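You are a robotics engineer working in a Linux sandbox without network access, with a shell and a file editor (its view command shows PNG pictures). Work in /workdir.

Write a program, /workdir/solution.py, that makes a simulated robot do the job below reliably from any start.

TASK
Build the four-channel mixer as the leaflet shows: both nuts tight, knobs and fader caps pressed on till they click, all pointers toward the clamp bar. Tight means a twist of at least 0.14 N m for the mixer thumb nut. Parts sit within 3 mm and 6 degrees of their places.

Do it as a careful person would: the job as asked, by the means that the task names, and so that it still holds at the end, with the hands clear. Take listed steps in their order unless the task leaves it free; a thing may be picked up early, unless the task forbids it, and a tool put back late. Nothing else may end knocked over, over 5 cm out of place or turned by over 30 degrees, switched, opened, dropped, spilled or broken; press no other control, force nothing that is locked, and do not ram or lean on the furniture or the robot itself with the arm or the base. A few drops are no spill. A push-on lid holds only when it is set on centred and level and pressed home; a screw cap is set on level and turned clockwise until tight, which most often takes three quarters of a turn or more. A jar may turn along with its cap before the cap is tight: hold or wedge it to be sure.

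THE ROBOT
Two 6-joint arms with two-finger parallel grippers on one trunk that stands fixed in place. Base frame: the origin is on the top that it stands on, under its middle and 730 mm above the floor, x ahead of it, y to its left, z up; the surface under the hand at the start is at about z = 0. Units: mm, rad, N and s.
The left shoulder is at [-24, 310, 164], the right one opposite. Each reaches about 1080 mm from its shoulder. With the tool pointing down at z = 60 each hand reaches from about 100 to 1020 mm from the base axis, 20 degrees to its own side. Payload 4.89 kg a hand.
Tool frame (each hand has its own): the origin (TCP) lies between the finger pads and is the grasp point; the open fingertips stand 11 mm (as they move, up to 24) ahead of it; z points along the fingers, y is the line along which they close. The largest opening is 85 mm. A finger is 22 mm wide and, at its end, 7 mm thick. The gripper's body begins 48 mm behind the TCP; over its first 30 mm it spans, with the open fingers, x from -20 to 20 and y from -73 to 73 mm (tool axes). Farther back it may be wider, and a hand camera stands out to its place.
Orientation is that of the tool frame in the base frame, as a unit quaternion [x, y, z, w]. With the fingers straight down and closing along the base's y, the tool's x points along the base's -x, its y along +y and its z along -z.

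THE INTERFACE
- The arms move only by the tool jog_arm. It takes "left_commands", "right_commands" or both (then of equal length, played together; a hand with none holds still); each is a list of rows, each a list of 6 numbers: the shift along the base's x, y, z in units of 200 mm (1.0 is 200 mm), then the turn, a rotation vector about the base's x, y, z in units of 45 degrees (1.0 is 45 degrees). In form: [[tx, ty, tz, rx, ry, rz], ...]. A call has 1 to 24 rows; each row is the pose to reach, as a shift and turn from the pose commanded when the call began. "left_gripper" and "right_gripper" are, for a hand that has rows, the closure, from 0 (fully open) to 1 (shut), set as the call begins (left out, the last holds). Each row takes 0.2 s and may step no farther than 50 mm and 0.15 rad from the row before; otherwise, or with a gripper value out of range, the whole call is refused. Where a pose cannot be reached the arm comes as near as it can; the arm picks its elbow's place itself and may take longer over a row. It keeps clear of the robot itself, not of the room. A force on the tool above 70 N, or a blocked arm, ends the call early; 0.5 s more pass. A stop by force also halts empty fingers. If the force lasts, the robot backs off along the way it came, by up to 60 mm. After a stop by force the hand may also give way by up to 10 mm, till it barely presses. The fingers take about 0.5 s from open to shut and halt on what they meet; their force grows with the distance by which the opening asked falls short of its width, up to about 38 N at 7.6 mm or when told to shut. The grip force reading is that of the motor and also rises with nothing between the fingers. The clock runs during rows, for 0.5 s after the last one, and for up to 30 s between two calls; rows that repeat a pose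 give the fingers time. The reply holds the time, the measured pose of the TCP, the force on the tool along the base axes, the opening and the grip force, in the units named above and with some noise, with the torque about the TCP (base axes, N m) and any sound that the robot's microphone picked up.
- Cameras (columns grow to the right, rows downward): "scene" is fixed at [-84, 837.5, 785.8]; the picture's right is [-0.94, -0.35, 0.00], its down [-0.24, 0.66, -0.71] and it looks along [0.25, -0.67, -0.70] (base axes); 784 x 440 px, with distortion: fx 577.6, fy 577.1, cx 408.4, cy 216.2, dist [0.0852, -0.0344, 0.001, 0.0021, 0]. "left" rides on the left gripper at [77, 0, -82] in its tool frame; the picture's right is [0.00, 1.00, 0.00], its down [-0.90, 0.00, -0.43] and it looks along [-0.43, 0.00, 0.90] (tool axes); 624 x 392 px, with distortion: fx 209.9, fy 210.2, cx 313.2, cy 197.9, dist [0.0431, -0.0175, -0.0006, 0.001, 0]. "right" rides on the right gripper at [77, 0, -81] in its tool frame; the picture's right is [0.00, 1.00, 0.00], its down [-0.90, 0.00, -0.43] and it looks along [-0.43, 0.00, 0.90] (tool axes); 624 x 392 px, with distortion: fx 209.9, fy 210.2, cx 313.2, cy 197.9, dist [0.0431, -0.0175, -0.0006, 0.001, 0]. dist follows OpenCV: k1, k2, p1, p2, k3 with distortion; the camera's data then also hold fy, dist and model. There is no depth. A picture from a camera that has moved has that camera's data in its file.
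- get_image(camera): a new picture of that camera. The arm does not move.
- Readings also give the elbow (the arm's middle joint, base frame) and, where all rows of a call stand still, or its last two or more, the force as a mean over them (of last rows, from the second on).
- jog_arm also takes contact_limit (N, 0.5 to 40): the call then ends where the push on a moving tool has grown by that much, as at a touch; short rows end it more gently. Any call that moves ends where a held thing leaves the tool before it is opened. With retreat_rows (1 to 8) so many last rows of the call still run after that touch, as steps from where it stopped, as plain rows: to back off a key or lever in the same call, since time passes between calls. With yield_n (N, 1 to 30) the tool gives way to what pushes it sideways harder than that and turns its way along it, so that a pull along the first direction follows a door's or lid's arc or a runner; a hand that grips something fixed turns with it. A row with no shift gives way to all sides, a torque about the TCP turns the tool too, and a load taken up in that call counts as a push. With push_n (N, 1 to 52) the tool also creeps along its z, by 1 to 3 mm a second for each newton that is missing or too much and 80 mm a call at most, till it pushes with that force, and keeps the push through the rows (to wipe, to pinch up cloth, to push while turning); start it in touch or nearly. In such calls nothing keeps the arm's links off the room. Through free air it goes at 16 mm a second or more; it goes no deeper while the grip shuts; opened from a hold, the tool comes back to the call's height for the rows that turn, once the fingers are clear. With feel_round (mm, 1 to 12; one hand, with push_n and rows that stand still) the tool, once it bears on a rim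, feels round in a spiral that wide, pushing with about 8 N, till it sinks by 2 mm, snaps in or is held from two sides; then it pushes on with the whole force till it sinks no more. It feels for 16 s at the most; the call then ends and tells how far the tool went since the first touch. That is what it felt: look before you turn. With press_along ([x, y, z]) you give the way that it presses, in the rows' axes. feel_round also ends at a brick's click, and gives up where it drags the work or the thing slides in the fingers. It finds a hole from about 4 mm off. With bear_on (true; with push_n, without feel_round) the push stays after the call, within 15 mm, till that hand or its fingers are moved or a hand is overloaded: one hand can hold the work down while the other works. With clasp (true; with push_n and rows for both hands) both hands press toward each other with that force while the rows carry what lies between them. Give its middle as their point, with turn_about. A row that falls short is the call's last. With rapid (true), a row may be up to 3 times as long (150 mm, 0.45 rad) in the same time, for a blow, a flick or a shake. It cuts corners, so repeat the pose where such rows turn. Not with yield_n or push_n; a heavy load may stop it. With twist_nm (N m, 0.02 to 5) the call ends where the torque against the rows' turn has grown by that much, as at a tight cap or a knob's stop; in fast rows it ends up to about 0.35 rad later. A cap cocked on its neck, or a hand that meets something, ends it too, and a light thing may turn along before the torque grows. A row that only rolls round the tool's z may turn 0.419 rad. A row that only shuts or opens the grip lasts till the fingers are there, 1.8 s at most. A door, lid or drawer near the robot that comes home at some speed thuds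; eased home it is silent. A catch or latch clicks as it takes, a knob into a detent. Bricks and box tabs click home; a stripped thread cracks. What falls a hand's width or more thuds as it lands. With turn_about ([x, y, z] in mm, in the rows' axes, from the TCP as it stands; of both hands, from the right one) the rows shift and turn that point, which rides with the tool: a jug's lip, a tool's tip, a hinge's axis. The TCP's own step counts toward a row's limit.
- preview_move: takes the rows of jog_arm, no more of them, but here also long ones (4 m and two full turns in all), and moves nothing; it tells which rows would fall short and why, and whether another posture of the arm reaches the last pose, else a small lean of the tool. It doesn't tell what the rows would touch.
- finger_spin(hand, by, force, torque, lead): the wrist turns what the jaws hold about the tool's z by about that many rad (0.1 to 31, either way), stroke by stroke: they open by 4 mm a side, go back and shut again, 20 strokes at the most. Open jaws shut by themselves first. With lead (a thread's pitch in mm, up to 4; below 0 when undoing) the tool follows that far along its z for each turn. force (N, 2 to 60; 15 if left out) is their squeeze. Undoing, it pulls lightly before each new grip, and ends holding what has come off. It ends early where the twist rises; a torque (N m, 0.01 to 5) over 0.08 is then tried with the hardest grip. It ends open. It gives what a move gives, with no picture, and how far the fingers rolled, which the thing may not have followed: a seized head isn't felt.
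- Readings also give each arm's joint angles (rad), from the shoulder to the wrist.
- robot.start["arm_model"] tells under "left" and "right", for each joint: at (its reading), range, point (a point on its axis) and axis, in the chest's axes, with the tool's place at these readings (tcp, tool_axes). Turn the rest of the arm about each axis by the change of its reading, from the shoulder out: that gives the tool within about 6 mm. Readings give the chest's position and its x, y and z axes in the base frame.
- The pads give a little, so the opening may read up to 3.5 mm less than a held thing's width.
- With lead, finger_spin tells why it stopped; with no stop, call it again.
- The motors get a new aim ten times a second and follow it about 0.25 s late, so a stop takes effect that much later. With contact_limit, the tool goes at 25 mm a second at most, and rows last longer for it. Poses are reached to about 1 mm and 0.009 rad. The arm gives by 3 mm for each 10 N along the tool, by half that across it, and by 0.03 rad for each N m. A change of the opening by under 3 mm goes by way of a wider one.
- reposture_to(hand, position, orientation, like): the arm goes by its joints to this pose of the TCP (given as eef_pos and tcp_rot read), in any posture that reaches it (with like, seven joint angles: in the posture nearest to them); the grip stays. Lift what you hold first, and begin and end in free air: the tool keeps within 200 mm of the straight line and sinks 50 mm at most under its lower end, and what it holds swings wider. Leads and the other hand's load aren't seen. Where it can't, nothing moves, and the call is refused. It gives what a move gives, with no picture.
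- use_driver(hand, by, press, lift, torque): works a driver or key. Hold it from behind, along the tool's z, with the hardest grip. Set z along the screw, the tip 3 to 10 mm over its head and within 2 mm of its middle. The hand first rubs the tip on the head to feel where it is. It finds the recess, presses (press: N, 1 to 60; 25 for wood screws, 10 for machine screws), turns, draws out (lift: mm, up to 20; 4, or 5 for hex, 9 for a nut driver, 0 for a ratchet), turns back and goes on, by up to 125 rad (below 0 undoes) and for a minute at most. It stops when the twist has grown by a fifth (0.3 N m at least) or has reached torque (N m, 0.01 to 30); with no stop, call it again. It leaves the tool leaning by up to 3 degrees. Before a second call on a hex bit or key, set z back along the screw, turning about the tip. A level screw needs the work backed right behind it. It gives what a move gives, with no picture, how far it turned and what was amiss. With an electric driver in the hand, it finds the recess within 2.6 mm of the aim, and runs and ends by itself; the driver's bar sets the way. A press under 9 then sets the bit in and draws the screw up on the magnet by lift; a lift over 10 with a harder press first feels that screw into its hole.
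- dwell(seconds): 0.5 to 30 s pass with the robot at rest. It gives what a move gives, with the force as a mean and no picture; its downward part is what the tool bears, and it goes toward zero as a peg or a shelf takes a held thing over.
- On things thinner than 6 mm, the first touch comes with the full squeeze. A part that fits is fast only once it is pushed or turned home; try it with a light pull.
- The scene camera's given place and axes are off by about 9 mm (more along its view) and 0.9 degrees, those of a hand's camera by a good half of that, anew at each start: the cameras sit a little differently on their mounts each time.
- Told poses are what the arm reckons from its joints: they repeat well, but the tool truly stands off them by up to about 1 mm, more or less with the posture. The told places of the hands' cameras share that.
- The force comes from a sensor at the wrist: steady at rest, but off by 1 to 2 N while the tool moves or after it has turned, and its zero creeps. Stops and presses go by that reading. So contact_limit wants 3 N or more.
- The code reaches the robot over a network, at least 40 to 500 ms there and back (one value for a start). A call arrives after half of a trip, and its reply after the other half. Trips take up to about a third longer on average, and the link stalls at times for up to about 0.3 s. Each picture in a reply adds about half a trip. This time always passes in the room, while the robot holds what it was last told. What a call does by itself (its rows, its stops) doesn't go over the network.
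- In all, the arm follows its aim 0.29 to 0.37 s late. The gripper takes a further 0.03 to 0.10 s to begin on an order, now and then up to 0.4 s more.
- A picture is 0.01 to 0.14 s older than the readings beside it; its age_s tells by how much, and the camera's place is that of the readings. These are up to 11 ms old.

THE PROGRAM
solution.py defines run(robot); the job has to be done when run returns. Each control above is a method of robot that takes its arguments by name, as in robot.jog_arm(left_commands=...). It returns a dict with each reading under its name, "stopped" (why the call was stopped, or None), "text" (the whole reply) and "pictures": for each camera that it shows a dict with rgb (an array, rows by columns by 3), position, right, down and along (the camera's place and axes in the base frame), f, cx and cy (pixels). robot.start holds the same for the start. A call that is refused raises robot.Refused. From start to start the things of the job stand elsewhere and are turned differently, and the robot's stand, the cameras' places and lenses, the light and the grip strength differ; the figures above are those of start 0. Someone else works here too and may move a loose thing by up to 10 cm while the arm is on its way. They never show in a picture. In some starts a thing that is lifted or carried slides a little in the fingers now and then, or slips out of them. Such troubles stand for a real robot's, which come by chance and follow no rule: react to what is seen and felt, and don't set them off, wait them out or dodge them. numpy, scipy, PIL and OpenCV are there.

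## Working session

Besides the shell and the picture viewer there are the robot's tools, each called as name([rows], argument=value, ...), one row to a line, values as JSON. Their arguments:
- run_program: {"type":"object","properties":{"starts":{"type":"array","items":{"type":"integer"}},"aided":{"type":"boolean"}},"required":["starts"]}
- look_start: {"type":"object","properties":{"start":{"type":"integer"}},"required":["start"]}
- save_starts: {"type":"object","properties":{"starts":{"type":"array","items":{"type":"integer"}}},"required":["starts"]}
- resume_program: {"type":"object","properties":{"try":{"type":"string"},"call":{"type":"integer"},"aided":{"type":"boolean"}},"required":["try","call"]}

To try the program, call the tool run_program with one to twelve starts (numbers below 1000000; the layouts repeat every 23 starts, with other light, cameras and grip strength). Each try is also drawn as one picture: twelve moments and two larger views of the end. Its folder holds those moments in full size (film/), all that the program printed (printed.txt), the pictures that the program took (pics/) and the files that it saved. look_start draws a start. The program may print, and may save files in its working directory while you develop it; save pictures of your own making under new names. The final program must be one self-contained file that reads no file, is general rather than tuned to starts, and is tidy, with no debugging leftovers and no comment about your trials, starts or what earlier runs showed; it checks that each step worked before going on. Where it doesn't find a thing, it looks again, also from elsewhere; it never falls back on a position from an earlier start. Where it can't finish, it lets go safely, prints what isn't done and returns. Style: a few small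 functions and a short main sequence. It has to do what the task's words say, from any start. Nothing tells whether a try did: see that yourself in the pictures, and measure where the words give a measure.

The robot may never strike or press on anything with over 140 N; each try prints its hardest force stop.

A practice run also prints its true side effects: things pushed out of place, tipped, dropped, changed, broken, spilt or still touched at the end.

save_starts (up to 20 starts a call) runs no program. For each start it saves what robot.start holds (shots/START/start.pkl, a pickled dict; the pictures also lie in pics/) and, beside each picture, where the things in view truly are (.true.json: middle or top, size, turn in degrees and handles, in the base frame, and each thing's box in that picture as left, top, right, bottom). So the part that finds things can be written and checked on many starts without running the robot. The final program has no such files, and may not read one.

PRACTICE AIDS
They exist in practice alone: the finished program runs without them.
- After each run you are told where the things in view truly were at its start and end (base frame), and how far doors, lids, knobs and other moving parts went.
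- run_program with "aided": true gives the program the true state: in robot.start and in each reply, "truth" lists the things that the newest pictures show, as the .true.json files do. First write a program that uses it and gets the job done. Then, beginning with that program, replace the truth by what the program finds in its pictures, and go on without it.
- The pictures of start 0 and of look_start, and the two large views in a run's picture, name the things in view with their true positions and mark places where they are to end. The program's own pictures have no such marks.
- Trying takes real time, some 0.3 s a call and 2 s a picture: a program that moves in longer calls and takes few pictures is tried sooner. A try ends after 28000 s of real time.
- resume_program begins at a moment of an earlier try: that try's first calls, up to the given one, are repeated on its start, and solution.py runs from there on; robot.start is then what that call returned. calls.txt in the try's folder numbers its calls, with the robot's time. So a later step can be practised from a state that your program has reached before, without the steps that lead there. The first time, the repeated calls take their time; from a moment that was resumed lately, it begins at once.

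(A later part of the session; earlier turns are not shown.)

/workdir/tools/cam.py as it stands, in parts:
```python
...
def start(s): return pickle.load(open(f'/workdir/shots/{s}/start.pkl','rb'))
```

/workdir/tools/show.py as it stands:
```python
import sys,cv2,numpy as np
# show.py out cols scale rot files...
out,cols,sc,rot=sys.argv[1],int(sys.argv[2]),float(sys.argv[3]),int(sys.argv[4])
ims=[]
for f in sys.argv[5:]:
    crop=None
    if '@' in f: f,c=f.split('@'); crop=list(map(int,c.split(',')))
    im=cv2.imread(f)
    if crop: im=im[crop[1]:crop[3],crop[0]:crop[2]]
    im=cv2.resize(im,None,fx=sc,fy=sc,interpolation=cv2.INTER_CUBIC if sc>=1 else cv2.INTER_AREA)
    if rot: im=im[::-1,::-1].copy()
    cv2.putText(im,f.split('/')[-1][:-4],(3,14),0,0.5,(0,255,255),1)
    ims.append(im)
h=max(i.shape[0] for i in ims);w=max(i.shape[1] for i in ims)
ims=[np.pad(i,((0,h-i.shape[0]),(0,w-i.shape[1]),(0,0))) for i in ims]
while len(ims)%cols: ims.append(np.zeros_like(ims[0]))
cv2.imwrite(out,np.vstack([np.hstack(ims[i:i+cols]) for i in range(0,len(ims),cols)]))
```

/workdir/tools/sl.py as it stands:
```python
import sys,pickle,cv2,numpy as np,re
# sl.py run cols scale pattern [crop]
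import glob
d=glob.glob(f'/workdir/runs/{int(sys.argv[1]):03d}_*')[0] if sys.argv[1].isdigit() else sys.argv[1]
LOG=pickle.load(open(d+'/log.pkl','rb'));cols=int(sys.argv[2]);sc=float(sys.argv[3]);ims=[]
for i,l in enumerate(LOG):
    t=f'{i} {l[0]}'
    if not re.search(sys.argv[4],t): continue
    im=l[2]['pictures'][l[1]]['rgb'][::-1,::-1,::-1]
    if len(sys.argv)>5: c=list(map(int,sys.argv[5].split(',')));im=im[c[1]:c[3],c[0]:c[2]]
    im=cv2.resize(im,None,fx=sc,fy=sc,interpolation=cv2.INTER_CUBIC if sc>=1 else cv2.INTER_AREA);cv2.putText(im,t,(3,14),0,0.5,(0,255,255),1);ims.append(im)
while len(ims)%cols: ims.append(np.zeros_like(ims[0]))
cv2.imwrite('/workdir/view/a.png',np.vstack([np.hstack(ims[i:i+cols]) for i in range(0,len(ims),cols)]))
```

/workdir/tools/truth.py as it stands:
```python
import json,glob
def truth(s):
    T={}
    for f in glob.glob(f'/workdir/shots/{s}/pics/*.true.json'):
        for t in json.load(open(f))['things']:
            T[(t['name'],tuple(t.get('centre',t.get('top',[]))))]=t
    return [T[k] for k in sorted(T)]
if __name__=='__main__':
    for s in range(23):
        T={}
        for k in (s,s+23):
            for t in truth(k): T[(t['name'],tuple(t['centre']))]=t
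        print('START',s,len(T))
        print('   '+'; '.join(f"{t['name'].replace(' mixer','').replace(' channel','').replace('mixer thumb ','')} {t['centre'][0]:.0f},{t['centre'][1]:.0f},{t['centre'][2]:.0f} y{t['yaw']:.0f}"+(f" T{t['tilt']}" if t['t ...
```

```bash
cd /workdir && python3 tools/truth.py; python3 -c "
import pickle
for k in range(0,40):
    s=pickle.load(open(f'shots/{k}/start.pkl','rb'))
    print(k,s['left_eef_pos'],s['right_eef_pos'],s['chest position'],s['arm_model']['left']['point'][0],s['arm_model']['right']['point'][0], s['left_tcp_rot'])
"
```

```text
START 0 18
   blue strip 293,263,35 y-92; blue knob 171,-18,8 y94 T90; blue knob 454,-267,9 y5; clamp bar 217,-230,14 y-90; fader cap 153,-217,7 y-77; fader cap 408,-104,11 y64 T24; fader cap 448,-80,7 y151; fader cap 470,-127,7 y147; green strip 290,471,31 y17 T6; green knob 406,-304,9 y-91; green knob 469,-30,9 y-57; nut -8,-118,7 y-57; nut 317,-359,16 y-100; red strip 293,331,35 y-88; red knob 403,-379,9 y-26; yellow strip 293,195,35 y-91; yellow knob 72,-143,9 y-79; yellow knob 312,-195,18 y121
START 1 16
   blue strip 293,263,35 y-92; blue knob 385,-402,9 y-48; blue knob 470,-130,9 y-170; clamp bar 176,-230,13 y-173 T4; fader cap 432,-207,7 y-101; green strip 292,485,26 y92; green knob 440,-76,9 y-148; green knob 448,-301,9 y73; nut 457,-255,7 y150; nut 477,-349,7 y-10; red strip 293,331,35 y-88; red knob 351,-268,18 y-112; red knob 362,-460,9 y43; yellow strip 293,195,35 y-91; yellow knob 150,-320,9 y13; yellow knob 179,16,9 y4
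START 2 17
   blue strip 293,263,35 y-92; blue knob 368,-386,8 y0 T88; blue knob 474,-21,9 y166; clamp bar 217,-230,14 y-90; fader cap 96,-103,7 y-126; fader cap 266,-333,16 y-172; green strip 311,481,31 y-15 T5; green knob 133,-235,9 y-92; green knob 149,-77,9 y66; nut 181,-377,7 y-35; nut 303,-419,7 y113; red strip 293,331,35 y-88; red knob 341,-202,18 y82; red knob 405,-252,9 y69; yellow strip 107,91,26 y17; yellow knob 107,-275,9 y-79; yellow knob 433,7,9 y-151
START 3 16
   blue strip 293,263,35 y-92; blue knob 141,114,9 y-129; blue knob 174,-164,9 y125; clamp bar 144,-285,11 y168 T3; fader cap 125,-233,7 y-82; green strip 208,479,26 y75; green knob 289,-405,9 y72; green knob 395,-348,18 y98; nut 362,-436,7 y-176; nut 411,-149,7 y-16; red strip 293,331,35 y-88; red knob 322,-227,18 y-121; red knob 438,-208,9 y160; yellow strip 462,-36,26 y173; yellow knob 95,-91,9 y-89; yellow knob 475,-223,9 y-32
START 4 16
   blue strip 293,263,35 y-92; blue knob 345,-244,18 y-169; blue knob 386,-289,18 y-151; clamp bar 217,-230,14 y-90; fader cap 178,-52,11 y-74 T25; green strip 235,469,31 y155 T6; green knob 168,-17,9 y21; green knob 264,-229,18 y20; nut 88,-73,7 y161; nut 462,-245,7 y94; red strip 219,344,35 y103; red knob 102,-119,9 y-172; red knob 469,-163,9 y155; yellow strip 450,-67,26 y29; yellow knob 163,132,9 y76; yellow knob 180,-121,9 y-175
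START 5 16
   blue strip 293,213,35 y-92; blue knob 235,-415,18 y-13; blue knob 414,-231,8 y-88 T89; clamp bar 138,21,5 y-106; fader cap 307,-503,7 y-106; green strip 334,394,34 y166 T9; green knob 209,-357,18 y-106; green knob 406,-340,9 y92; nut 277,-291,16 y-91; nut 340,-307,16 y-42; red strip 258,376,35 y167; red knob 91,-211,9 y57; red knob 481,1,9 y77; yellow strip 293,145,35 y-91; yellow knob 458,-120,9 y-86; yellow knob 476,-345,9 y2
START 6 18
   blue strip 293,163,35 y-92; blue knob 346,-501,9 y15; blue knob 457,-400,9 y23; blue knob 457,-399,9 y23; clamp bar 233,-393,14 y94; fader cap 430,-253,7 y100; fader cap 440,-327,7 y-157; green strip 359,363,32 y5 T7; green knob 84,-211,9 y39; green knob 406,-400,9 y-14; nut 182,-418,10 y-98 T48; nut 290,-520,7 y-170; red strip 255,324,35 y141; red knob 160,-216,9 y43; red knob 461,-167,9 y69; yellow strip 293,95,35 y-91; yellow knob 425,-213,9 y150; yellow knob 480,-479,9 y163
START 7 16
   blue strip 293,263,35 y-92; blue knob 317,-318,18 y79; blue knob 434,-74,9 y-102; clamp bar 223,-392,12 y85 T4; fader cap 270,-419,7 y31; green strip 325,468,31 y-20 T6; green knob 113,-22,9 y78; green knob 147,-136,9 y-30; nut 447,-266,7 y-97; nut 484,-95,7 y-6; red strip 293,331,35 y-88; red knob 353,-398,9 y91; red knob 406,-148,9 y-179; yellow strip 144,206,26 y160; yellow knob 354,-272,18 y-5; yellow knob 486,-348,9 y115
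START 8 18
   blue strip 293,113,35 y-92; blue knob 438,-439,9 y-70; blue knob 484,-356,9 y-167; clamp bar 217,-380,14 y-90; fader cap 296,-559,7 y-135; fader cap 421,-515,7 y173; green strip 290,326,31 y152 T6; green knob 430,-304,9 y-48; green knob 463,-98,9 y114; nut 406,-439,11 y-89 T90; nut 407,-439,11 y-89 T90; nut 458,-204,7 y140; red strip 293,181,35 y-88; red knob 293,-488,18 y28; red knob 440,-246,9 y41; yellow strip 293,45,35 y-91; yellow knob 111,-290,9 y-135; yellow knob 144,-173,9 y-21
START 9 16
   blue strip 293,313,35 y-92; blue knob 460,-289,9 y128; blue knob 468,-19,9 y-151; clamp bar 153,-154,5 y77; fader cap 100,-177,6 y75 T90; green strip 289,480,35 y57; green knob 312,-165,18 y109; green knob 331,-328,9 y8; nut 202,-339,7 y-42; nut 362,-174,16 y176; red strip 293,381,35 y-88; red knob 173,-20,9 y-2; red knob 456,16,9 y85; yellow strip 293,245,35 y-91; yellow knob 131,6,9 y-7; yellow knob 486,-57,9 y-102
START 10 16
   blue strip 167,130,29 y-176 T21; blue knob 121,-73,9 y29; blue knob 258,-362,18 y-159; clamp bar 217,-230,14 y-90; fader cap 91,-125,7 y130; green strip 258,488,26 y-153; green knob 414,-308,8 y-94 T90; green knob 479,-30,9 y-94; nut 48,-137,7 y144; nut 274,-459,7 y163; red strip 290,315,35 y108; red knob 344,-323,18 y-147; red knob 450,-302,9 y97; yellow strip 293,195,35 y-91; yellow knob 299,-401,9 y124; yellow knob 452,18,9 y-97
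START 11 16
   blue strip 249,276,35 y-90; blue knob 215,-204,18 y84; blue knob 218,-338,18 y72; clamp bar 454,-147,5 y87; fader cap 171,18,6 y-34 T90; green strip 347,473,31 y155 T6; green knob 149,-151,9 y128; green knob 441,-2,9 y126; nut 387,-255,16 y112; nut 437,-304,7 y-165; red strip 293,331,35 y-88; red knob 146,-74,9 y-174; red knob 181,-378,9 y-40; yellow strip 293,195,35 y-91; yellow knob 142,-229,9 y172; yellow knob 439,42,9 y100
START 12 16
   blue strip 178,267,33 y-82 T9; blue knob 132,-181,9 y113; blue knob 441,-351,9 y-50; clamp bar 217,-230,14 y-90; fader cap 428,-423,7 y-14; green strip 331,528,26 y145; green knob 452,-21,9 y37; green knob 490,-52,9 y-43; nut 388,-234,16 y-178; nut 444,-102,7 y-109; red strip 293,331,35 y-88; red knob 431,-212,9 y-57; red knob 471,-265,9 y149; yellow strip 293,195,35 y-91; yellow knob 108,64,9 y-92; yellow knob 477,-308,9 y-174
START 13 16
   blue strip 293,263,35 y-92; blue knob 209,-464,9 y-149; blue knob 360,-313,18 y-140; clamp bar 217,-230,14 y-90; fader cap 435,-412,7 y132; green strip 300,465,31 y0 T6; green knob 115,-14,9 y10; green knob 353,-209,18 y-91; nut 105,-145,7 y-156; nut 449,-167,7 y-147; red strip 293,331,35 y-88; red knob 187,-418,9 y90; red knob 492,-356,9 y92; yellow strip 293,195,35 y-91; yellow knob 404,-246,9 y-158; yellow knob 476,-18,9 y95
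START 14 17
   blue strip 177,182,33 y-67 T9; blue knob 90,-81,9 y59; blue knob 150,-30,9 y-61; clamp bar 452,-415,10 y121 T4; clamp bar 453,-414,10 y121 T4; fader cap 130,-84,7 y-15; green strip 293,299,35 y-89; green knob 275,-568,9 y-152; green knob 438,-232,9 y99; nut 168,-215,7 y-65; nut 267,-464,16 y-160; red strip 312,379,26 y103; red knob 359,-485,8 y-179 T89; red knob 427,-147,9 y-116; yellow strip 293,95,35 y-91; yellow knob 1,-174,9 y-42; yellow knob 216,-551,9 y-157
START 15 16
   blue strip 315,259,35 y87; blue knob 175,-33,8 y-103 T90; blue knob 335,-345,18 y-127; clamp bar 217,-230,14 y-90; fader cap 106,37,7 y-140; green strip 264,449,33 y-165 T8; green knob 429,29,9 y127; green knob 436,-222,9 y-26; nut 168,-288,7 y-74; nut 483,-81,7 y167; red strip 293,331,35 y-88; red knob 110,-249,9 y65; red knob 269,-216,18 y84; yellow strip 293,195,35 y-91; yellow knob 101,-81,9 y-169; yellow knob 424,-322,9 y-57
START 16 16
   blue strip 293,213,35 y-92; blue knob 273,-477,9 y-120; blue knob 276,-345,18 y-11; clamp bar 447,-369,5 y91; fader cap 345,-237,16 y-141; green strip 313,424,18 y90 T83; green knob 132,-41,9 y119; green knob 407,-177,9 y-14; nut 115,-147,7 y-40; nut 461,-225,7 y157; red strip 293,281,35 y-88; red knob 165,-217,9 y168; red knob 231,-407,18 y173; yellow strip 293,145,35 y-91; yellow knob 431,-13,9 y124; yellow knob 447,-142,9 y32
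START 17 16
   blue strip 320,259,35 y90; blue knob 94,32,9 y-70; blue knob 417,-197,9 y34; clamp bar 217,-230,14 y-90; fader cap 156,146,7 y-176; green strip 281,456,32 y41 T8; green knob 124,-83,9 y68; green knob 479,-291,9 y-101; nut 179,-286,8 y-96 T11; nut 285,-381,11 y-179 T90; red strip 246,345,35 y-96; red knob 354,-315,18 y-106; red knob 418,-404,9 y-32; yellow strip 293,195,35 y-91; yellow knob 392,-358,18 y-113; yellow knob 453,-202,9 y7
START 18 16
   blue strip 293,263,35 y-92; blue knob 141,-26,9 y-142; clamp bar 217,-230,14 y-90; fader cap 182,-73,7 y-179; fader cap 326,-332,16 y92; green strip 243,425,35 y-61; green knob 286,-306,18 y-102; green knob 432,-114,9 y98; nut 282,-363,16 y-30; nut 333,-227,16 y-70; red strip 293,331,35 y-88; red knob 216,-390,8 y-7 T90; red knob 450,-381,9 y64; yellow strip 293,195,35 y-91; yellow knob 153,-299,9 y-154; yellow knob 435,8,9 y-99
START 19 16
   blue strip 284,292,35 y106; blue knob 37,-111,9 y89; blue knob 150,-77,9 y-105; clamp bar 183,-266,13 y-1 T4; fader cap 314,-338,16 y-24; green strip 259,468,31 y179 T6; green knob 374,-415,9 y-120; green knob 450,-343,9 y-140; nut 420,-241,7 y-121; nut 431,-433,7 y66; red strip 119,190,26 y166; red knob 225,-347,18 y113; red knob 486,-17,9 y122; yellow strip 293,195,35 y-91; yellow knob 439,-305,9 y46; yellow knob 456,-146,9 y121
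START 20 16
   blue strip 293,263,35 y-92; blue knob 322,-319,18 y-72; blue knob 443,-358,9 y41; clamp bar 131,-100,5 y93; fader cap 286,-215,16 y159; fader cap 325,-468,7 y86; green strip 247,409,35 y-76; green knob 181,-118,9 y-129; green knob 327,-267,18 y-117; nut 249,-192,16 y92; nut 458,-89,7 y-93; red strip 293,331,35 y-88; red knob 172,-193,9 y70; red knob 338,-424,9 y100; yellow strip 293,195,35 y-91; yellow knob 407,34,9 y-49
START 21 16
   blue strip 293,163,35 y-92; blue knob 296,-537,9 y-74; blue knob 383,-495,8 y169 T90; clamp bar 180,-199,5 y89; fader cap 116,-13,7 y-79; green strip 291,375,31 y-152 T6; green knob 90,-227,9 y-131; green knob 417,-155,9 y29; nut 280,-447,16 y142; nut 466,-393,7 y-25; red strip 193,245,35 y-1; red knob 439,-469,9 y-31; red knob 446,-97,9 y30; yellow strip 293,95,35 y-91; yellow knob 416,-529,9 y-83; yellow knob 476,-216,9 y128
START 22 16
   blue strip 204,292,35 y91; blue knob 463,-304,9 y12; blue knob 475,-218,9 y162; clamp bar 75,-192,5 y127; fader cap 159,6,7 y-161; green strip 227,406,35 y-102; green knob 91,27,9 y48; green knob 450,-47,9 y-99; nut 252,-217,16 y-14; nut 410,-297,7 y172; red strip 343,420,35 y174; red knob 262,-318,18 y37; red knob 481,-379,9 y162; yellow strip 293,195,35 y-91; yellow knob 182,-350,9 y175; yellow knob 416,-241,8 y88 T90
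0 [388.5, 0.0, 269.6] [414.2, -379.1, 281.1] [0.0, -0.1, 163.8] [60.0, 420.0, 0.0] [60.0, -420.0, 0.0] [0.0, 1.0, 0.0, 0.001]
1 [375.5, 98.2, 279.9] [411.9, -235.7, 362.0] [0.1, 0.2, 163.9] [60.0, 420.0, 0.0] [60.0, -420.0, 0.0] [0.001, 1.0, 0.0, 0.0]
2 [388.1, 22.8, 297.1] [439.0, -349.3, 312.9] [0.0, -0.0, 164.0] [60.0, 420.0, 0.0] [60.0, -420.0, 0.0] [0.0, 1.0, 0.0, 0.001]
3 [386.8, -32.6, 313.5] [399.0, -582.8, 342.3] [0.0, 0.1, 164.0] [60.0, 420.0, 0.0] [60.0, -420.0, 0.0] [0.001, 1.0, 0.0, 0.0]
4 [455.9, 133.0, 297.8] [400.5, -254.7, 295.9] [-0.2, 0.0, 163.8] [60.0, 420.0, 0.0] [60.0, -420.0, 0.0] [0.0, 1.0, 0.0, 0.0]
5 [461.9, 108.1, 350.4] [407.7, -244.0, 333.4] [-0.1, 0.0, 163.9] [60.0, 420.0, 0.0] [60.0, -420.0, 0.0] [0.0, 1.0, 0.001, -0.001]
6 [388.3, -4.6, 269.8] [374.9, -499.2, 365.6] [-0.0, -0.2, 164.0] [60.0, 420.0, 0.0] [60.0, -420.0, 0.0] [0.0, 1.0, 0.0, 0.0]
7 [387.0, -34.9, 290.6] [402.1, -392.2, 279.2] [-0.2, -0.0, 164.0] [60.0, 420.0, 0.0] [60.0, -420.0, 0.0] [0.0, 1.0, 0.001, 0.0]
8 [381.0, -74.6, 372.6] [303.0, -776.0, 266.9] [-0.0, 0.2, 164.0] [60.0, 420.0, 0.0] [60.0, -420.0, 0.0] [0.0, 1.0, 0.0, 0.0]
9 [410.9, 238.9, 367.1] [452.4, -147.1, 277.4] [0.1, 0.0, 164.0] [60.0, 420.0, 0.0] [60.0, -420.0, 0.0] [0.001, 1.0, 0.0, 0.0]
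10 [386.4, 40.2, 331.7] [380.8, -411.3, 368.3] [-0.1, -0.0, 164.0] [60.0, 420.0, 0.0] [60.0, -420.0, 0.0] [0.0, 1.0, 0.0, 0.0]
11 [404.2, 249.3, 313.5] [462.0, -108.7, 289.5] [-0.1, 0.1, 164.2] [60.0, 420.0, 0.0] [60.0, -420.0, 0.0] [0.0, 1.0, 0.0, 0.001]
12 [450.9, 148.2, 302.2] [409.9, -239.9, 290.2] [0.2, -0.0, 163.9] [60.0, 420.0, 0.0] [60.0, -420.0, 0.0] [0.0, 1.0, 0.0, 0.0]
13 [388.4, -3.0, 364.8] [395.5, -397.8, 272.7] [0.1, 0.1, 164.0] [60.0, 420.0, 0.0] [60.0, -420.0, 0.0] [0.0, 1.0, 0.0, 0.0]
14 [386.1, -48.0, 280.6] [395.9, -457.1, 333.0] [0.2, -0.1, 164.0] [60.0, 420.0, 0.0] [60.0, -420.0, 0.0] [0.0, 1.0, 0.0, 0.001]
15 [371.7, 112.5, 271.6] [434.3, -191.8, 272.0] [0.0, 0.1, 164.0] [60.0, 420.0, 0.0] [60.0, -420.0, 0.0] [0.0, 1.0, 0.0, 0.0]
16 [386.3, -41.0, 299.6] [303.2, -776.4, 276.2] [0.0, 0.2, 164.1] [60.0, 420.0, 0.0] [60.0, -420.0, 0.0] [0.0, 1.0, -0.001, 0.001]
17 [387.9, 19.6, 316.7] [401.6, -391.9, 357.0] [0.0, 0.0, 164.2] [60.0, 420.0, 0.0] [60.0, -420.0, 0.0] [0.0, 1.0, 0.0, 0.0]
18 [386.7, 40.7, 265.3] [435.9, -353.5, 368.5] [-0.0, -0.1, 164.1] [60.0, 420.0, 0.0] [60.0, -420.0, 0.0] [0.0, 1.0, 0.0, 0.0]
19 [382.6, -64.8, 350.1] [309.2, -782.5, 292.2] [0.1, -0.0, 163.9] [60.0, 420.0, 0.0] [60.0, -420.0, 0.0] [0.0, 1.0, 0.0, 0.001]
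20 [387.9, -12.2, 296.8] [419.9, -460.3, 315.0] [-0.2, 0.2, 163.9] [60.0, 420.0, 0.0] [60.0, -420.0, 0.0] [0.0, 1.0, -0.001, 0.0]
21 [460.6, 115.2, 314.8] [464.5, -315.9, 298.5] [-0.1, 0.0, 164.0] [60.0, 420.0, 0.0] [60.0, -420.0, 0.0] [0.0, 1.0, 0.0, 0.0]
22 [460.9, 112.4, 357.4] [383.6, -282.5, 272.3] [-0.0, 0.2, 164.0] [60.0, 420.0, 0.0] [60.0, -420.0, 0.0] [0.001, 1.0, 0.0, 0.0]
23 [388.3, -7.2, 346.9] [442.7, -344.8, 343.2] [0.1, 0.0, 163.9] [60.0, 420.0, 0.0] [60.0, -420.0, 0.0] [0.001, 1.0, 0.0, 0.0]
24 [439.9, 178.7, 298.1] [398.1, -260.0, 263.7] [0.0, 0.0, 164.0] [60.0, 420.0, 0.0] [60.0, -420.0, 0.0] [0.0, 1.0, 0.0, 0.001]
25 [385.3, 44.5, 284.4] [429.7, -360.3, 349.1] [0.2, 0.1, 164.1] [60.0, 420.0, 0.0] [60.0, -420.0, 0.0] [0.0, 1.0, -0.001, -0.001]
26 [386.9, -32.0, 267.5] [456.0, -586.3, 335.2] [-0.0, 0.2, 164.2] [60.0, 420.0, 0.0] [60.0, -420.0, 0.0] [0.0, 1.0, 0.0, 0.0]
27 [385.1, 54.7, 293.8] [438.4, -350.0, 358.0] [-0.0, 0.1, 164.0] [60.0, 420.0, 0.0] [60.0, -420.0, 0.0] [0.001, 1.0, 0.0, -0.001]
28 [463.3, 103.5, 373.0] [428.3, -204.0, 268.2] [0.1, 0.0, 164.2] [60.0, 420.0, 0.0] [60.0, -420.0, 0.0] [0.0, 1.0, 0.0, 0.0]
29 [387.2, -31.3, 299.8] [367.4, -423.9, 298.6] [-0.0, -0.1, 163.9] [60.0, 420.0, 0.0] [60.0, -420.0, 0.0] [0.0, 1.0, 0.0, 0.0]
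30 [386.7, -35.5, 302.1] [403.9, -389.3, 300.4] [0.0, -0.0, 163.8] [60.0, 420.0, 0.0] [60.0, -420.0, 0.0] [0.0, 1.0, 0.0, 0.0]
31 [386.8, -34.6, 300.6] [312.3, -784.5, 333.5] [0.2, -0.0, 164.1] [60.0, 420.0, 0.0] [60.0, -420.0, 0.0] [0.0, 1.0, 0.0, 0.0]
32 [429.9, 200.6, 348.6] [454.1, -140.1, 312.4] [0.0, -0.0, 164.1] [60.0, 420.0, 0.0] [60.0, -420.0, 0.0] [0.001, 1.0, 0.0, 0.0]
33 [388.5, -4.9, 339.3] [424.7, -468.8, 358.9] [-0.0, -0.0, 164.0] [60.0, 420.0, 0.0] [60.0, -420.0, 0.0] [0.0, 1.0, 0.0, 0.0]
34 [413.9, 232.7, 340.5] [464.5, -98.6, 347.9] [-0.0, -0.0, 164.0] [60.0, 420.0, 0.0] [60.0, -420.0, 0.0] [0.0, 1.0, -0.001, 0.0]
35 [441.0, 175.7, 272.8] [410.4, -237.7, 307.1] [-0.0, -0.0, 163.9] [60.0, 420.0, 0.0] [60.0, -420.0, 0.0] [0.0, 1.0, -0.001, 0.001]
36 [386.6, -35.5, 289.4] [412.4, -458.2, 298.4] [-0.0, -0.0, 164.0] [60.0, 420.0, 0.0] [60.0, -420.0, 0.0] [-0.001, 1.0, 0.0, -0.001]
37 [387.3, -32.1, 304.0] [375.9, -416.5, 356.6] [-0.1, 0.1, 163.9] [60.0, 420.0, 0.0] [60.0, -420.0, 0.0] [0.0, 1.0, -0.001, 0.0]
38 [422.6, 215.8, 306.8] [443.0, -171.0, 357.5] [-0.1, -0.2, 163.9] [60.0, 420.0, 0.0] [60.0, -420.0, 0.0] [0.001, 1.0, 0.0, 0.0]
39 [383.8, -61.1, 329.7] [305.7, -778.7, 297.0] [-0.1, -0.1, 164.0] [60.0, 420.0, 0.0] [60.0, -420.0, 0.0] [0.0, 1.0, 0.0, 0.0]
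```

View /workdir/start0/pics/000_scene.png

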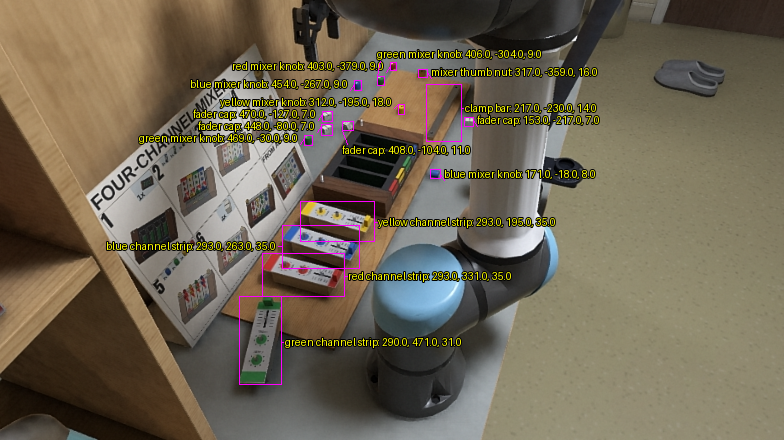

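```bash
cd /workdir && python3 - <<'E'
import pickle,glob
for d in sorted(glob.glob('runs/*/log.pkl')):
    L=pickle.load(open(d,'rb'))
    print(d,len(L),[ (i,l[0]) for i,l in enumerate(L)])
E
python3 - <<'E'
import pickle
L=pickle.load(open('/workdir/runs/008_start0/log.pkl','rb'))
r=L[3][2]
print({k:v for k,v in r['pictures'][L[3][1]].items() if k!='rgb'})
for t in r['truth']: print(t)
print(L[3][3]['text'])
E
```

```text
runs/004_start0/log.pkl 12 [(0, 'leaf'), (1, 'leaf'), (2, 'leaf'), (3, 'leaf'), (4, 'leaf'), (5, 'leaf'), (6, 'leaf'), (7, 'strips'), (8, 'case'), (9, 'case'), (10, 'case'), (11, 'case')]
runs/005_start0/log.pkl 29 [(0, 'L'), (1, 'L'), (2, 'L'), (3, 'L'), (4, 'L'), (5, 'L'), (6, 'L'), (7, 'L'), (8, 'L'), (9, 'L'), (10, 'L'), (11, 'L'), (12, 'L'), (13, 'L'), (14, 'L'), (15, 'L'), (16, 'L'), (17, 'L'), (18, 'R'), (19, 'R'), (20, 'R'), (21, 'R'), (22, 'R'), (23, 'R'), (24, 'R'), (25, 'other'), (26, 'other'), (27, 'R'), (28, 'R')]
runs/006_start0/log.pkl 24 [(0, 'yellow hover'), (1, 'yellow held'), (2, 'yellow over'), (3, 'yellow in'), (4, 'yellow after'), (5, 'blue hover'), (6, 'blue held'), (7, 'blue over'), (8, 'blue in'), (9, 'blue after'), (10, 'red hover'), (11, 'red held'), (12, 'red over'), (13, 'red in'), (14, 'red after'), (15, 'green hover'), (16, 'green held'), (17, 'green over'), (18, 'green in'), (19, 'green after'), (20, 'bar'), (21, 'bar shut'), (22, 'bar held'), (23, 'bar over')]
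runs/007_start0/log.pkl 23 [(0, 'blue hover'), (1, 'blue held'), (2, 'pre'), (3, 'post'), (4, 'bar in'), (5, 'bar after'), (6, 'nut hover'), (7, 'nut held'), (8, 'nut over'), (9, 'nut on'), (10, 'spin'), (11, 'knob hover'), (12, 'knob held'), (13, 'knob over'), (14, 'knob on'), (15, 'knob pushed'), (16, 'knob after'), (17, 'cap hover'), (18, 'cap held'), (19, 'cap over'), (20, 'cap on'), (21, 'cap pushed'), (22, 'cap after')]
runs/008_start0/log.pkl 16 [(0, 'b'), (1, 'blue hover'), (2, 'blue held'), (3, 'pre'), (4, 'post'), (5, 'bar over'), (6, 'bar in'), (7, 'bar after'), (8, 'nut hover'), (9, 'nut held'), (10, 'nut over'), (11, 'nut on'), (12, 'turn'), (13, 'turn'), (14, 'turn'), (15, 'spin')]
runs/009_start0/log.pkl 3 [(0, 'nut hover'), (1, 'nut held'), (2, 'nut over')]
runs/010_start0/log.pkl 11 [(0, 'find'), (1, 'nut hover'), (2, 'nut held'), (3, 'nut over'), (4, 'nut on'), (5, 'turn'), (6, 'turn'), (7, 'turn'), (8, 'spin'), (9, 'spin'), (10, 'spin')]
runs/011_start0/log.pkl 22 [(0, 'find'), (1, 'nut hover'), (2, 'nut held'), (3, 'turn'), (4, 'turn'), (5, 'turn'), (6, 'spin'), (7, 'spin'), (8, 'find'), (9, 'knob hover'), (10, 'knob held'), (11, 'knob over'), (12, 'knob on'), (13, 'knob pushed'), (14, 'knob after'), (15, 'find'), (16, 'knob hover'), (17, 'knob held'), (18, 'knob over'), (19, 'knob on'), (20, 'knob pushed'), (21, 'knob after')]
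{'position': array([196.5, -25.3, 175.8]), 'right': array([ 0.0023,  1.    , -0.0068]), 'down': array([0.8987, 0.0009, 0.4385]), 'along': array([ 0.4385, -0.007 , -0.8987]), 'f': 209.9, 'cx': 313.2, 'cy': 197.9, 'fy': 210.2, 'dist': array([ 0.0431, -0.0175, -0.0006,  0.001 ,  0.    ]), 'model': 'radial', 'age_s': 0.022}
{'name': 'red channel strip', 'centre': [293.0, 89.0, 46.0], 'size': [37.0, 134.0, 52.0], 'yaw': -90.0, 'tilt': 0, 'foot_top_z': [20.0, 72.0]}
{'name': 'yellow channel strip', 'centre': [293.0, 51.0, 46.0], 'size': [37.0, 134.0, 52.0], 'yaw': -90.0, 'tilt': 0, 'foot_top_z': [20.0, 72.0]}
{'name': 'green channel strip', 'centre': [293.0, 13.0, 46.0], 'size': [37.0, 134.0, 52.0], 'yaw': -90.0, 'tilt': 0, 'foot_top_z': [20.0, 72.0]}
{'name': 'blue channel strip', 'centre': [293.0, -25.0, 46.0], 'size': [37.0, 134.0, 52.0], 'yaw': -90.0, 'tilt': 0, 'foot_top_z': [20.0, 72.0]}
{'name': 'clamp bar', 'centre': [330.0, -249.0, 108.0], 'size': [220.0, 16.0, 10.0], 'yaw': -90.0, 'tilt': 0, 'foot_top_z': [103.0, 113.0]}
{'name': 'mixer thumb nut', 'centre': [317.0, -359.0, 16.0], 'size': [22.0, 22.0, 14.0], 'yaw': -100.0, 'tilt': 0, 'foot_top_z': [9.0, 23.0]}
{'name': 'red mixer knob', 'centre': [403.0, -379.0, 9.0], 'size': [16.0, 16.0, 17.0], 'yaw': -26.0, 'tilt': 0, 'foot_top_z': [0.0, 17.0]}
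{'name': 'yellow mixer knob', 'centre': [312.0, -195.0, 18.0], 'size': [16.0, 16.0, 17.0], 'yaw': 121.0, 'tilt': 0, 'foot_top_z': [9.0, 26.0]}
{'name': 'green mixer knob', 'centre': [469.0, -30.0, 9.0], 'size': [16.0, 16.0, 17.0], 'yaw': -57.0, 'tilt': 0, 'foot_top_z': [0.0, 17.0]}
{'name': 'green mixer knob', 'centre': [406.0, -304.0, 9.0], 'size': [16.0, 16.0, 17.0], 'yaw': -91.0, 'tilt': 0, 'foot_top_z': [0.0, 17.0]}
{'name': 'blue mixer knob', 'centre': [454.0, -267.0, 9.0], 'size': [16.0, 16.0, 17.0], 'yaw': 5.0, 'tilt': 0, 'foot_top_z': [0.0, 17.0]}
{'name': 'blue mixer knob', 'centre': [171.0, -18.0, 8.0], 'size': [16.0, 16.0, 17.0], 'yaw': 94.0, 'tilt': 90, 'foot_top_z': [-2.0, 18.0]}
{'name': 'fader cap', 'centre': [448.0, -80.0, 7.0], 'size': [12.0, 20.0, 14.0], 'yaw': 151.0, 'tilt': 0, 'foot_top_z': [0.0, 14.0]}
{'name': 'fader cap', 'centre': [408.0, -105.0, 11.0], 'size': [12.0, 20.0, 14.0], 'yaw': 63.0, 'tilt': 23, 'foot_top_z': [0.0, 22.0]}
{'name': 'fader cap', 'centre': [470.0, -127.0, 7.0], 'size': [12.0, 20.0, 14.0], 'yaw': 147.0, 'tilt': 0, 'foot_top_z': [0.0, 14.0]}
{'name': 'fader cap', 'centre': [153.0, -217.0, 7.0], 'size': [12.0, 20.0, 14.0], 'yaw': -77.0, 'tilt': 0, 'foot_top_z': [0.0, 14.0]}
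clock: 131.6
left_eef_pos: [274.4, -25.5, 95.0]
left_tcp_rot: [0.001, 1.0, -0.003, 0.005]
left_force: [0.2, 0.1, 0.1]
left_mean force: [0.03, -0.11, -0.07]
left_torque: [0.02, 0.03, -0.03]
left_finger_gap: 16.1
left_grasp_force: 0.0
left_joint angles: [0.85, 0.164, 0.0, 2.089, 2.265, 1.574, 0.846]
left_elbow: [101.1, 363.0, 582.9]
right_eef_pos: [329.9, -249.5, 129.1]
right_tcp_rot: [0.709, -0.705, 0.0, 0.001]
right_force: [0.2, 0.2, -0.9]
right_mean force: [-0.2, 0.2, -0.93]
right_torque: [-0.03, 0.03, -0.01]
right_finger_gap: 16.1
right_grasp_force: 37.8
right_joint angles: [0.133, -0.367, 0.0, 2.442, 2.073, 1.573, -1.443]
right_elbow: [-92.0, -433.0, 560.9]
left joints allow a turn about the tool's z of: [3.84, -2.094]
chest position: [0.0, -0.1, 163.8]
chest axes: [[1.0, 0.0, 0.0], [0.0, 1.0, 0.0], [0.0, 0.0, 1.0]]
```

```bash
cd /workdir && python3 tools/sl.py 11 3 1.0 '^(0|1|2|8|9|10|11|14|21) ' && cp view/a.png view/b.png && python3 tools/sl.py 5 3 1.0 '^(0|3|6|12|18|20|22|24|27) '
```

```text
(no output)
```

View /workdir/view/b.png

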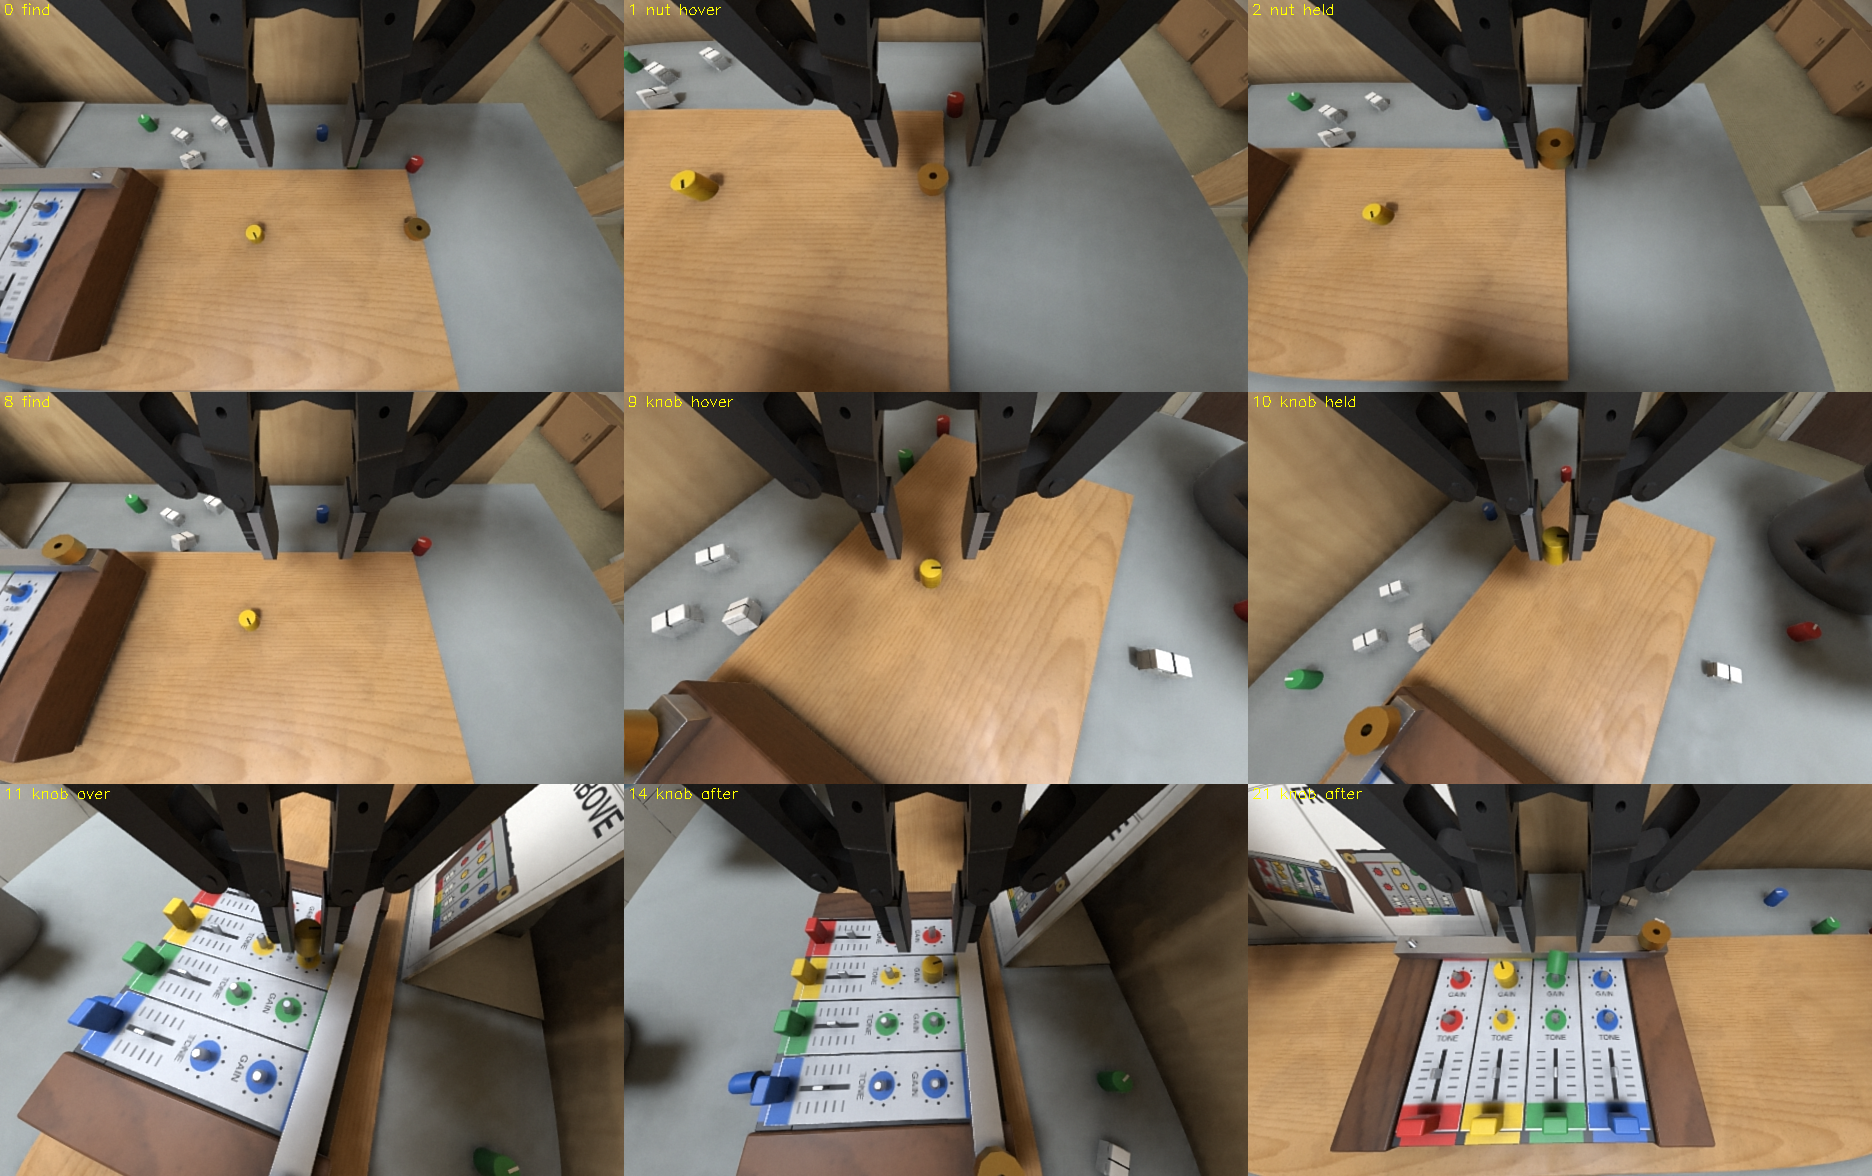

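View /workdir/view/a.png

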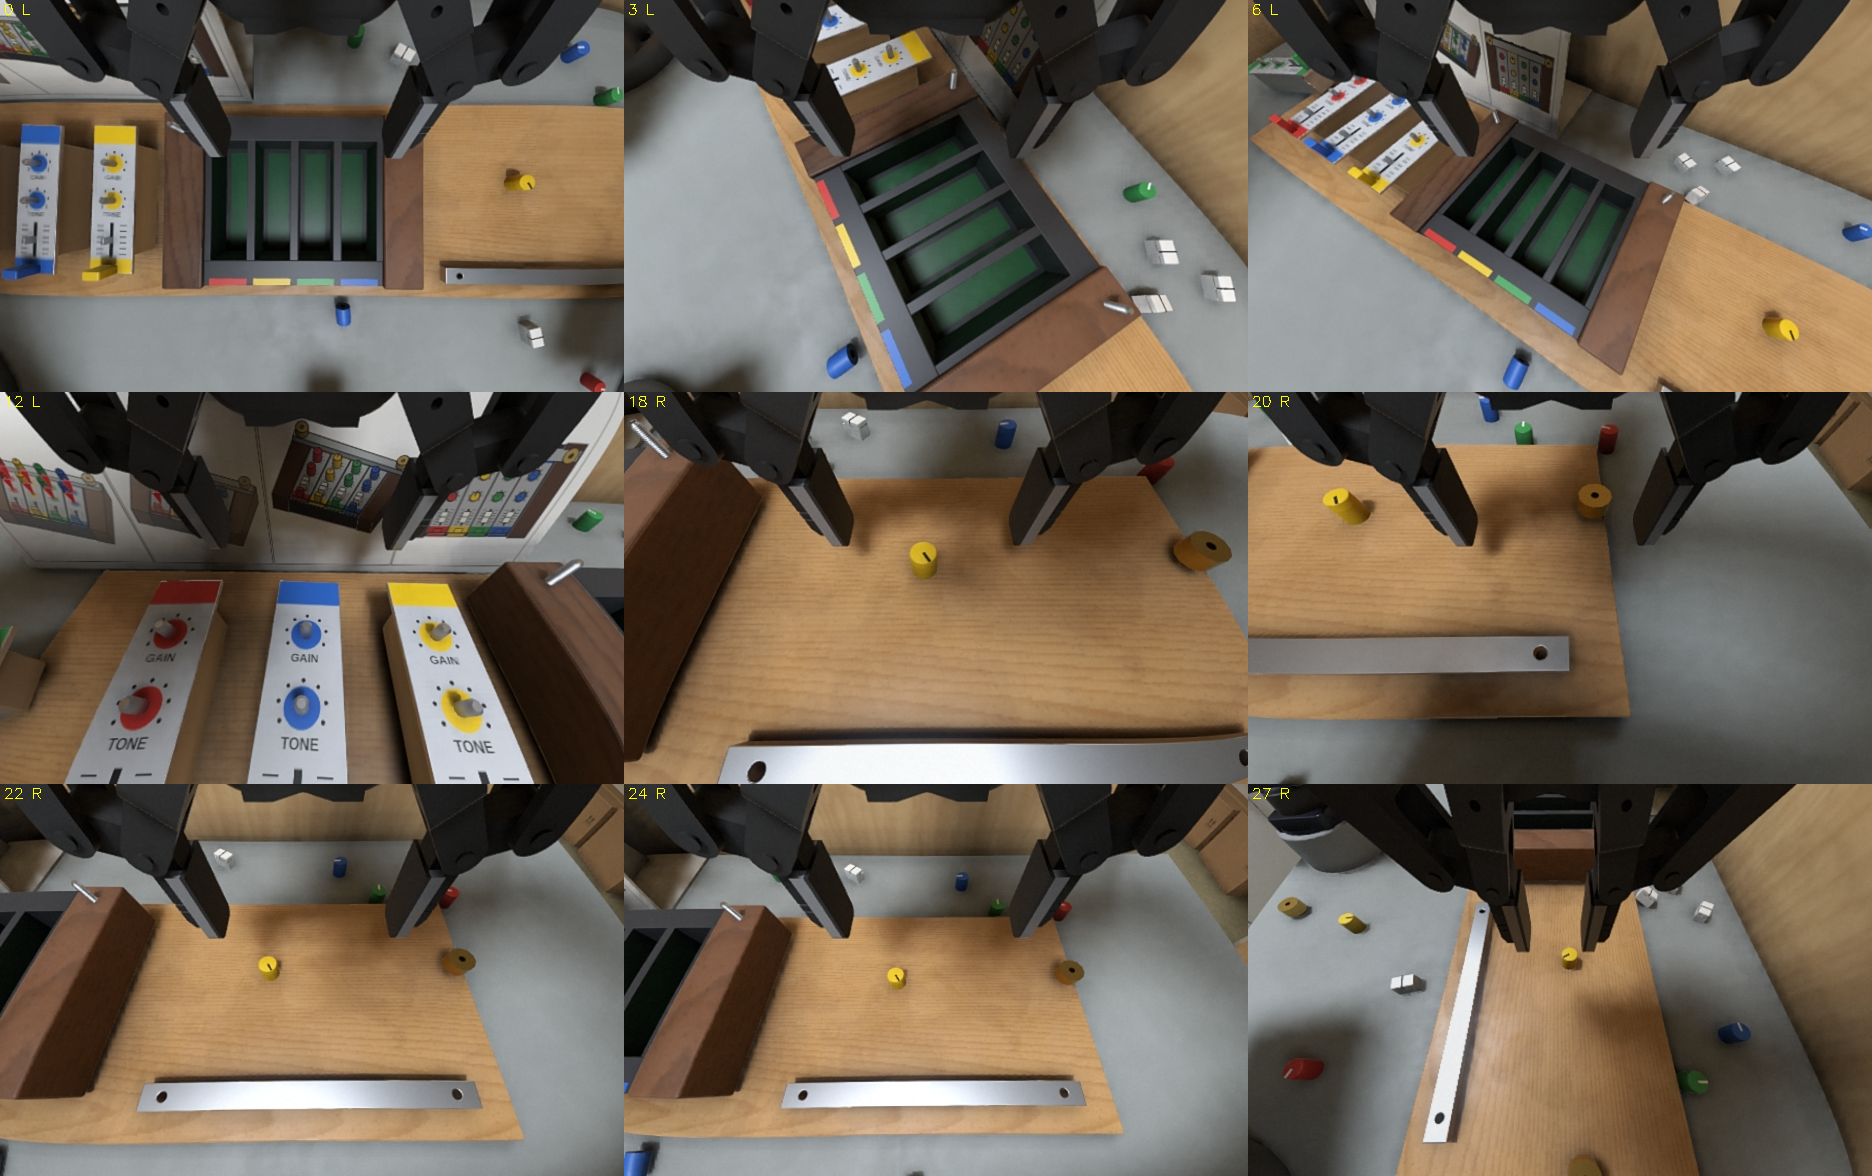

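```bash
cd /workdir && python3 tools/sl.py 5 2 1.4 '^(25|26) ' && python3 tools/show.py view/b.png 2 1.1 0 shots/9/pics/*scene.png shots/11/pics/*scene.png shots/3/pics/*scene.png shots/22/pics/*scene.png
```

```text
(no output)
```

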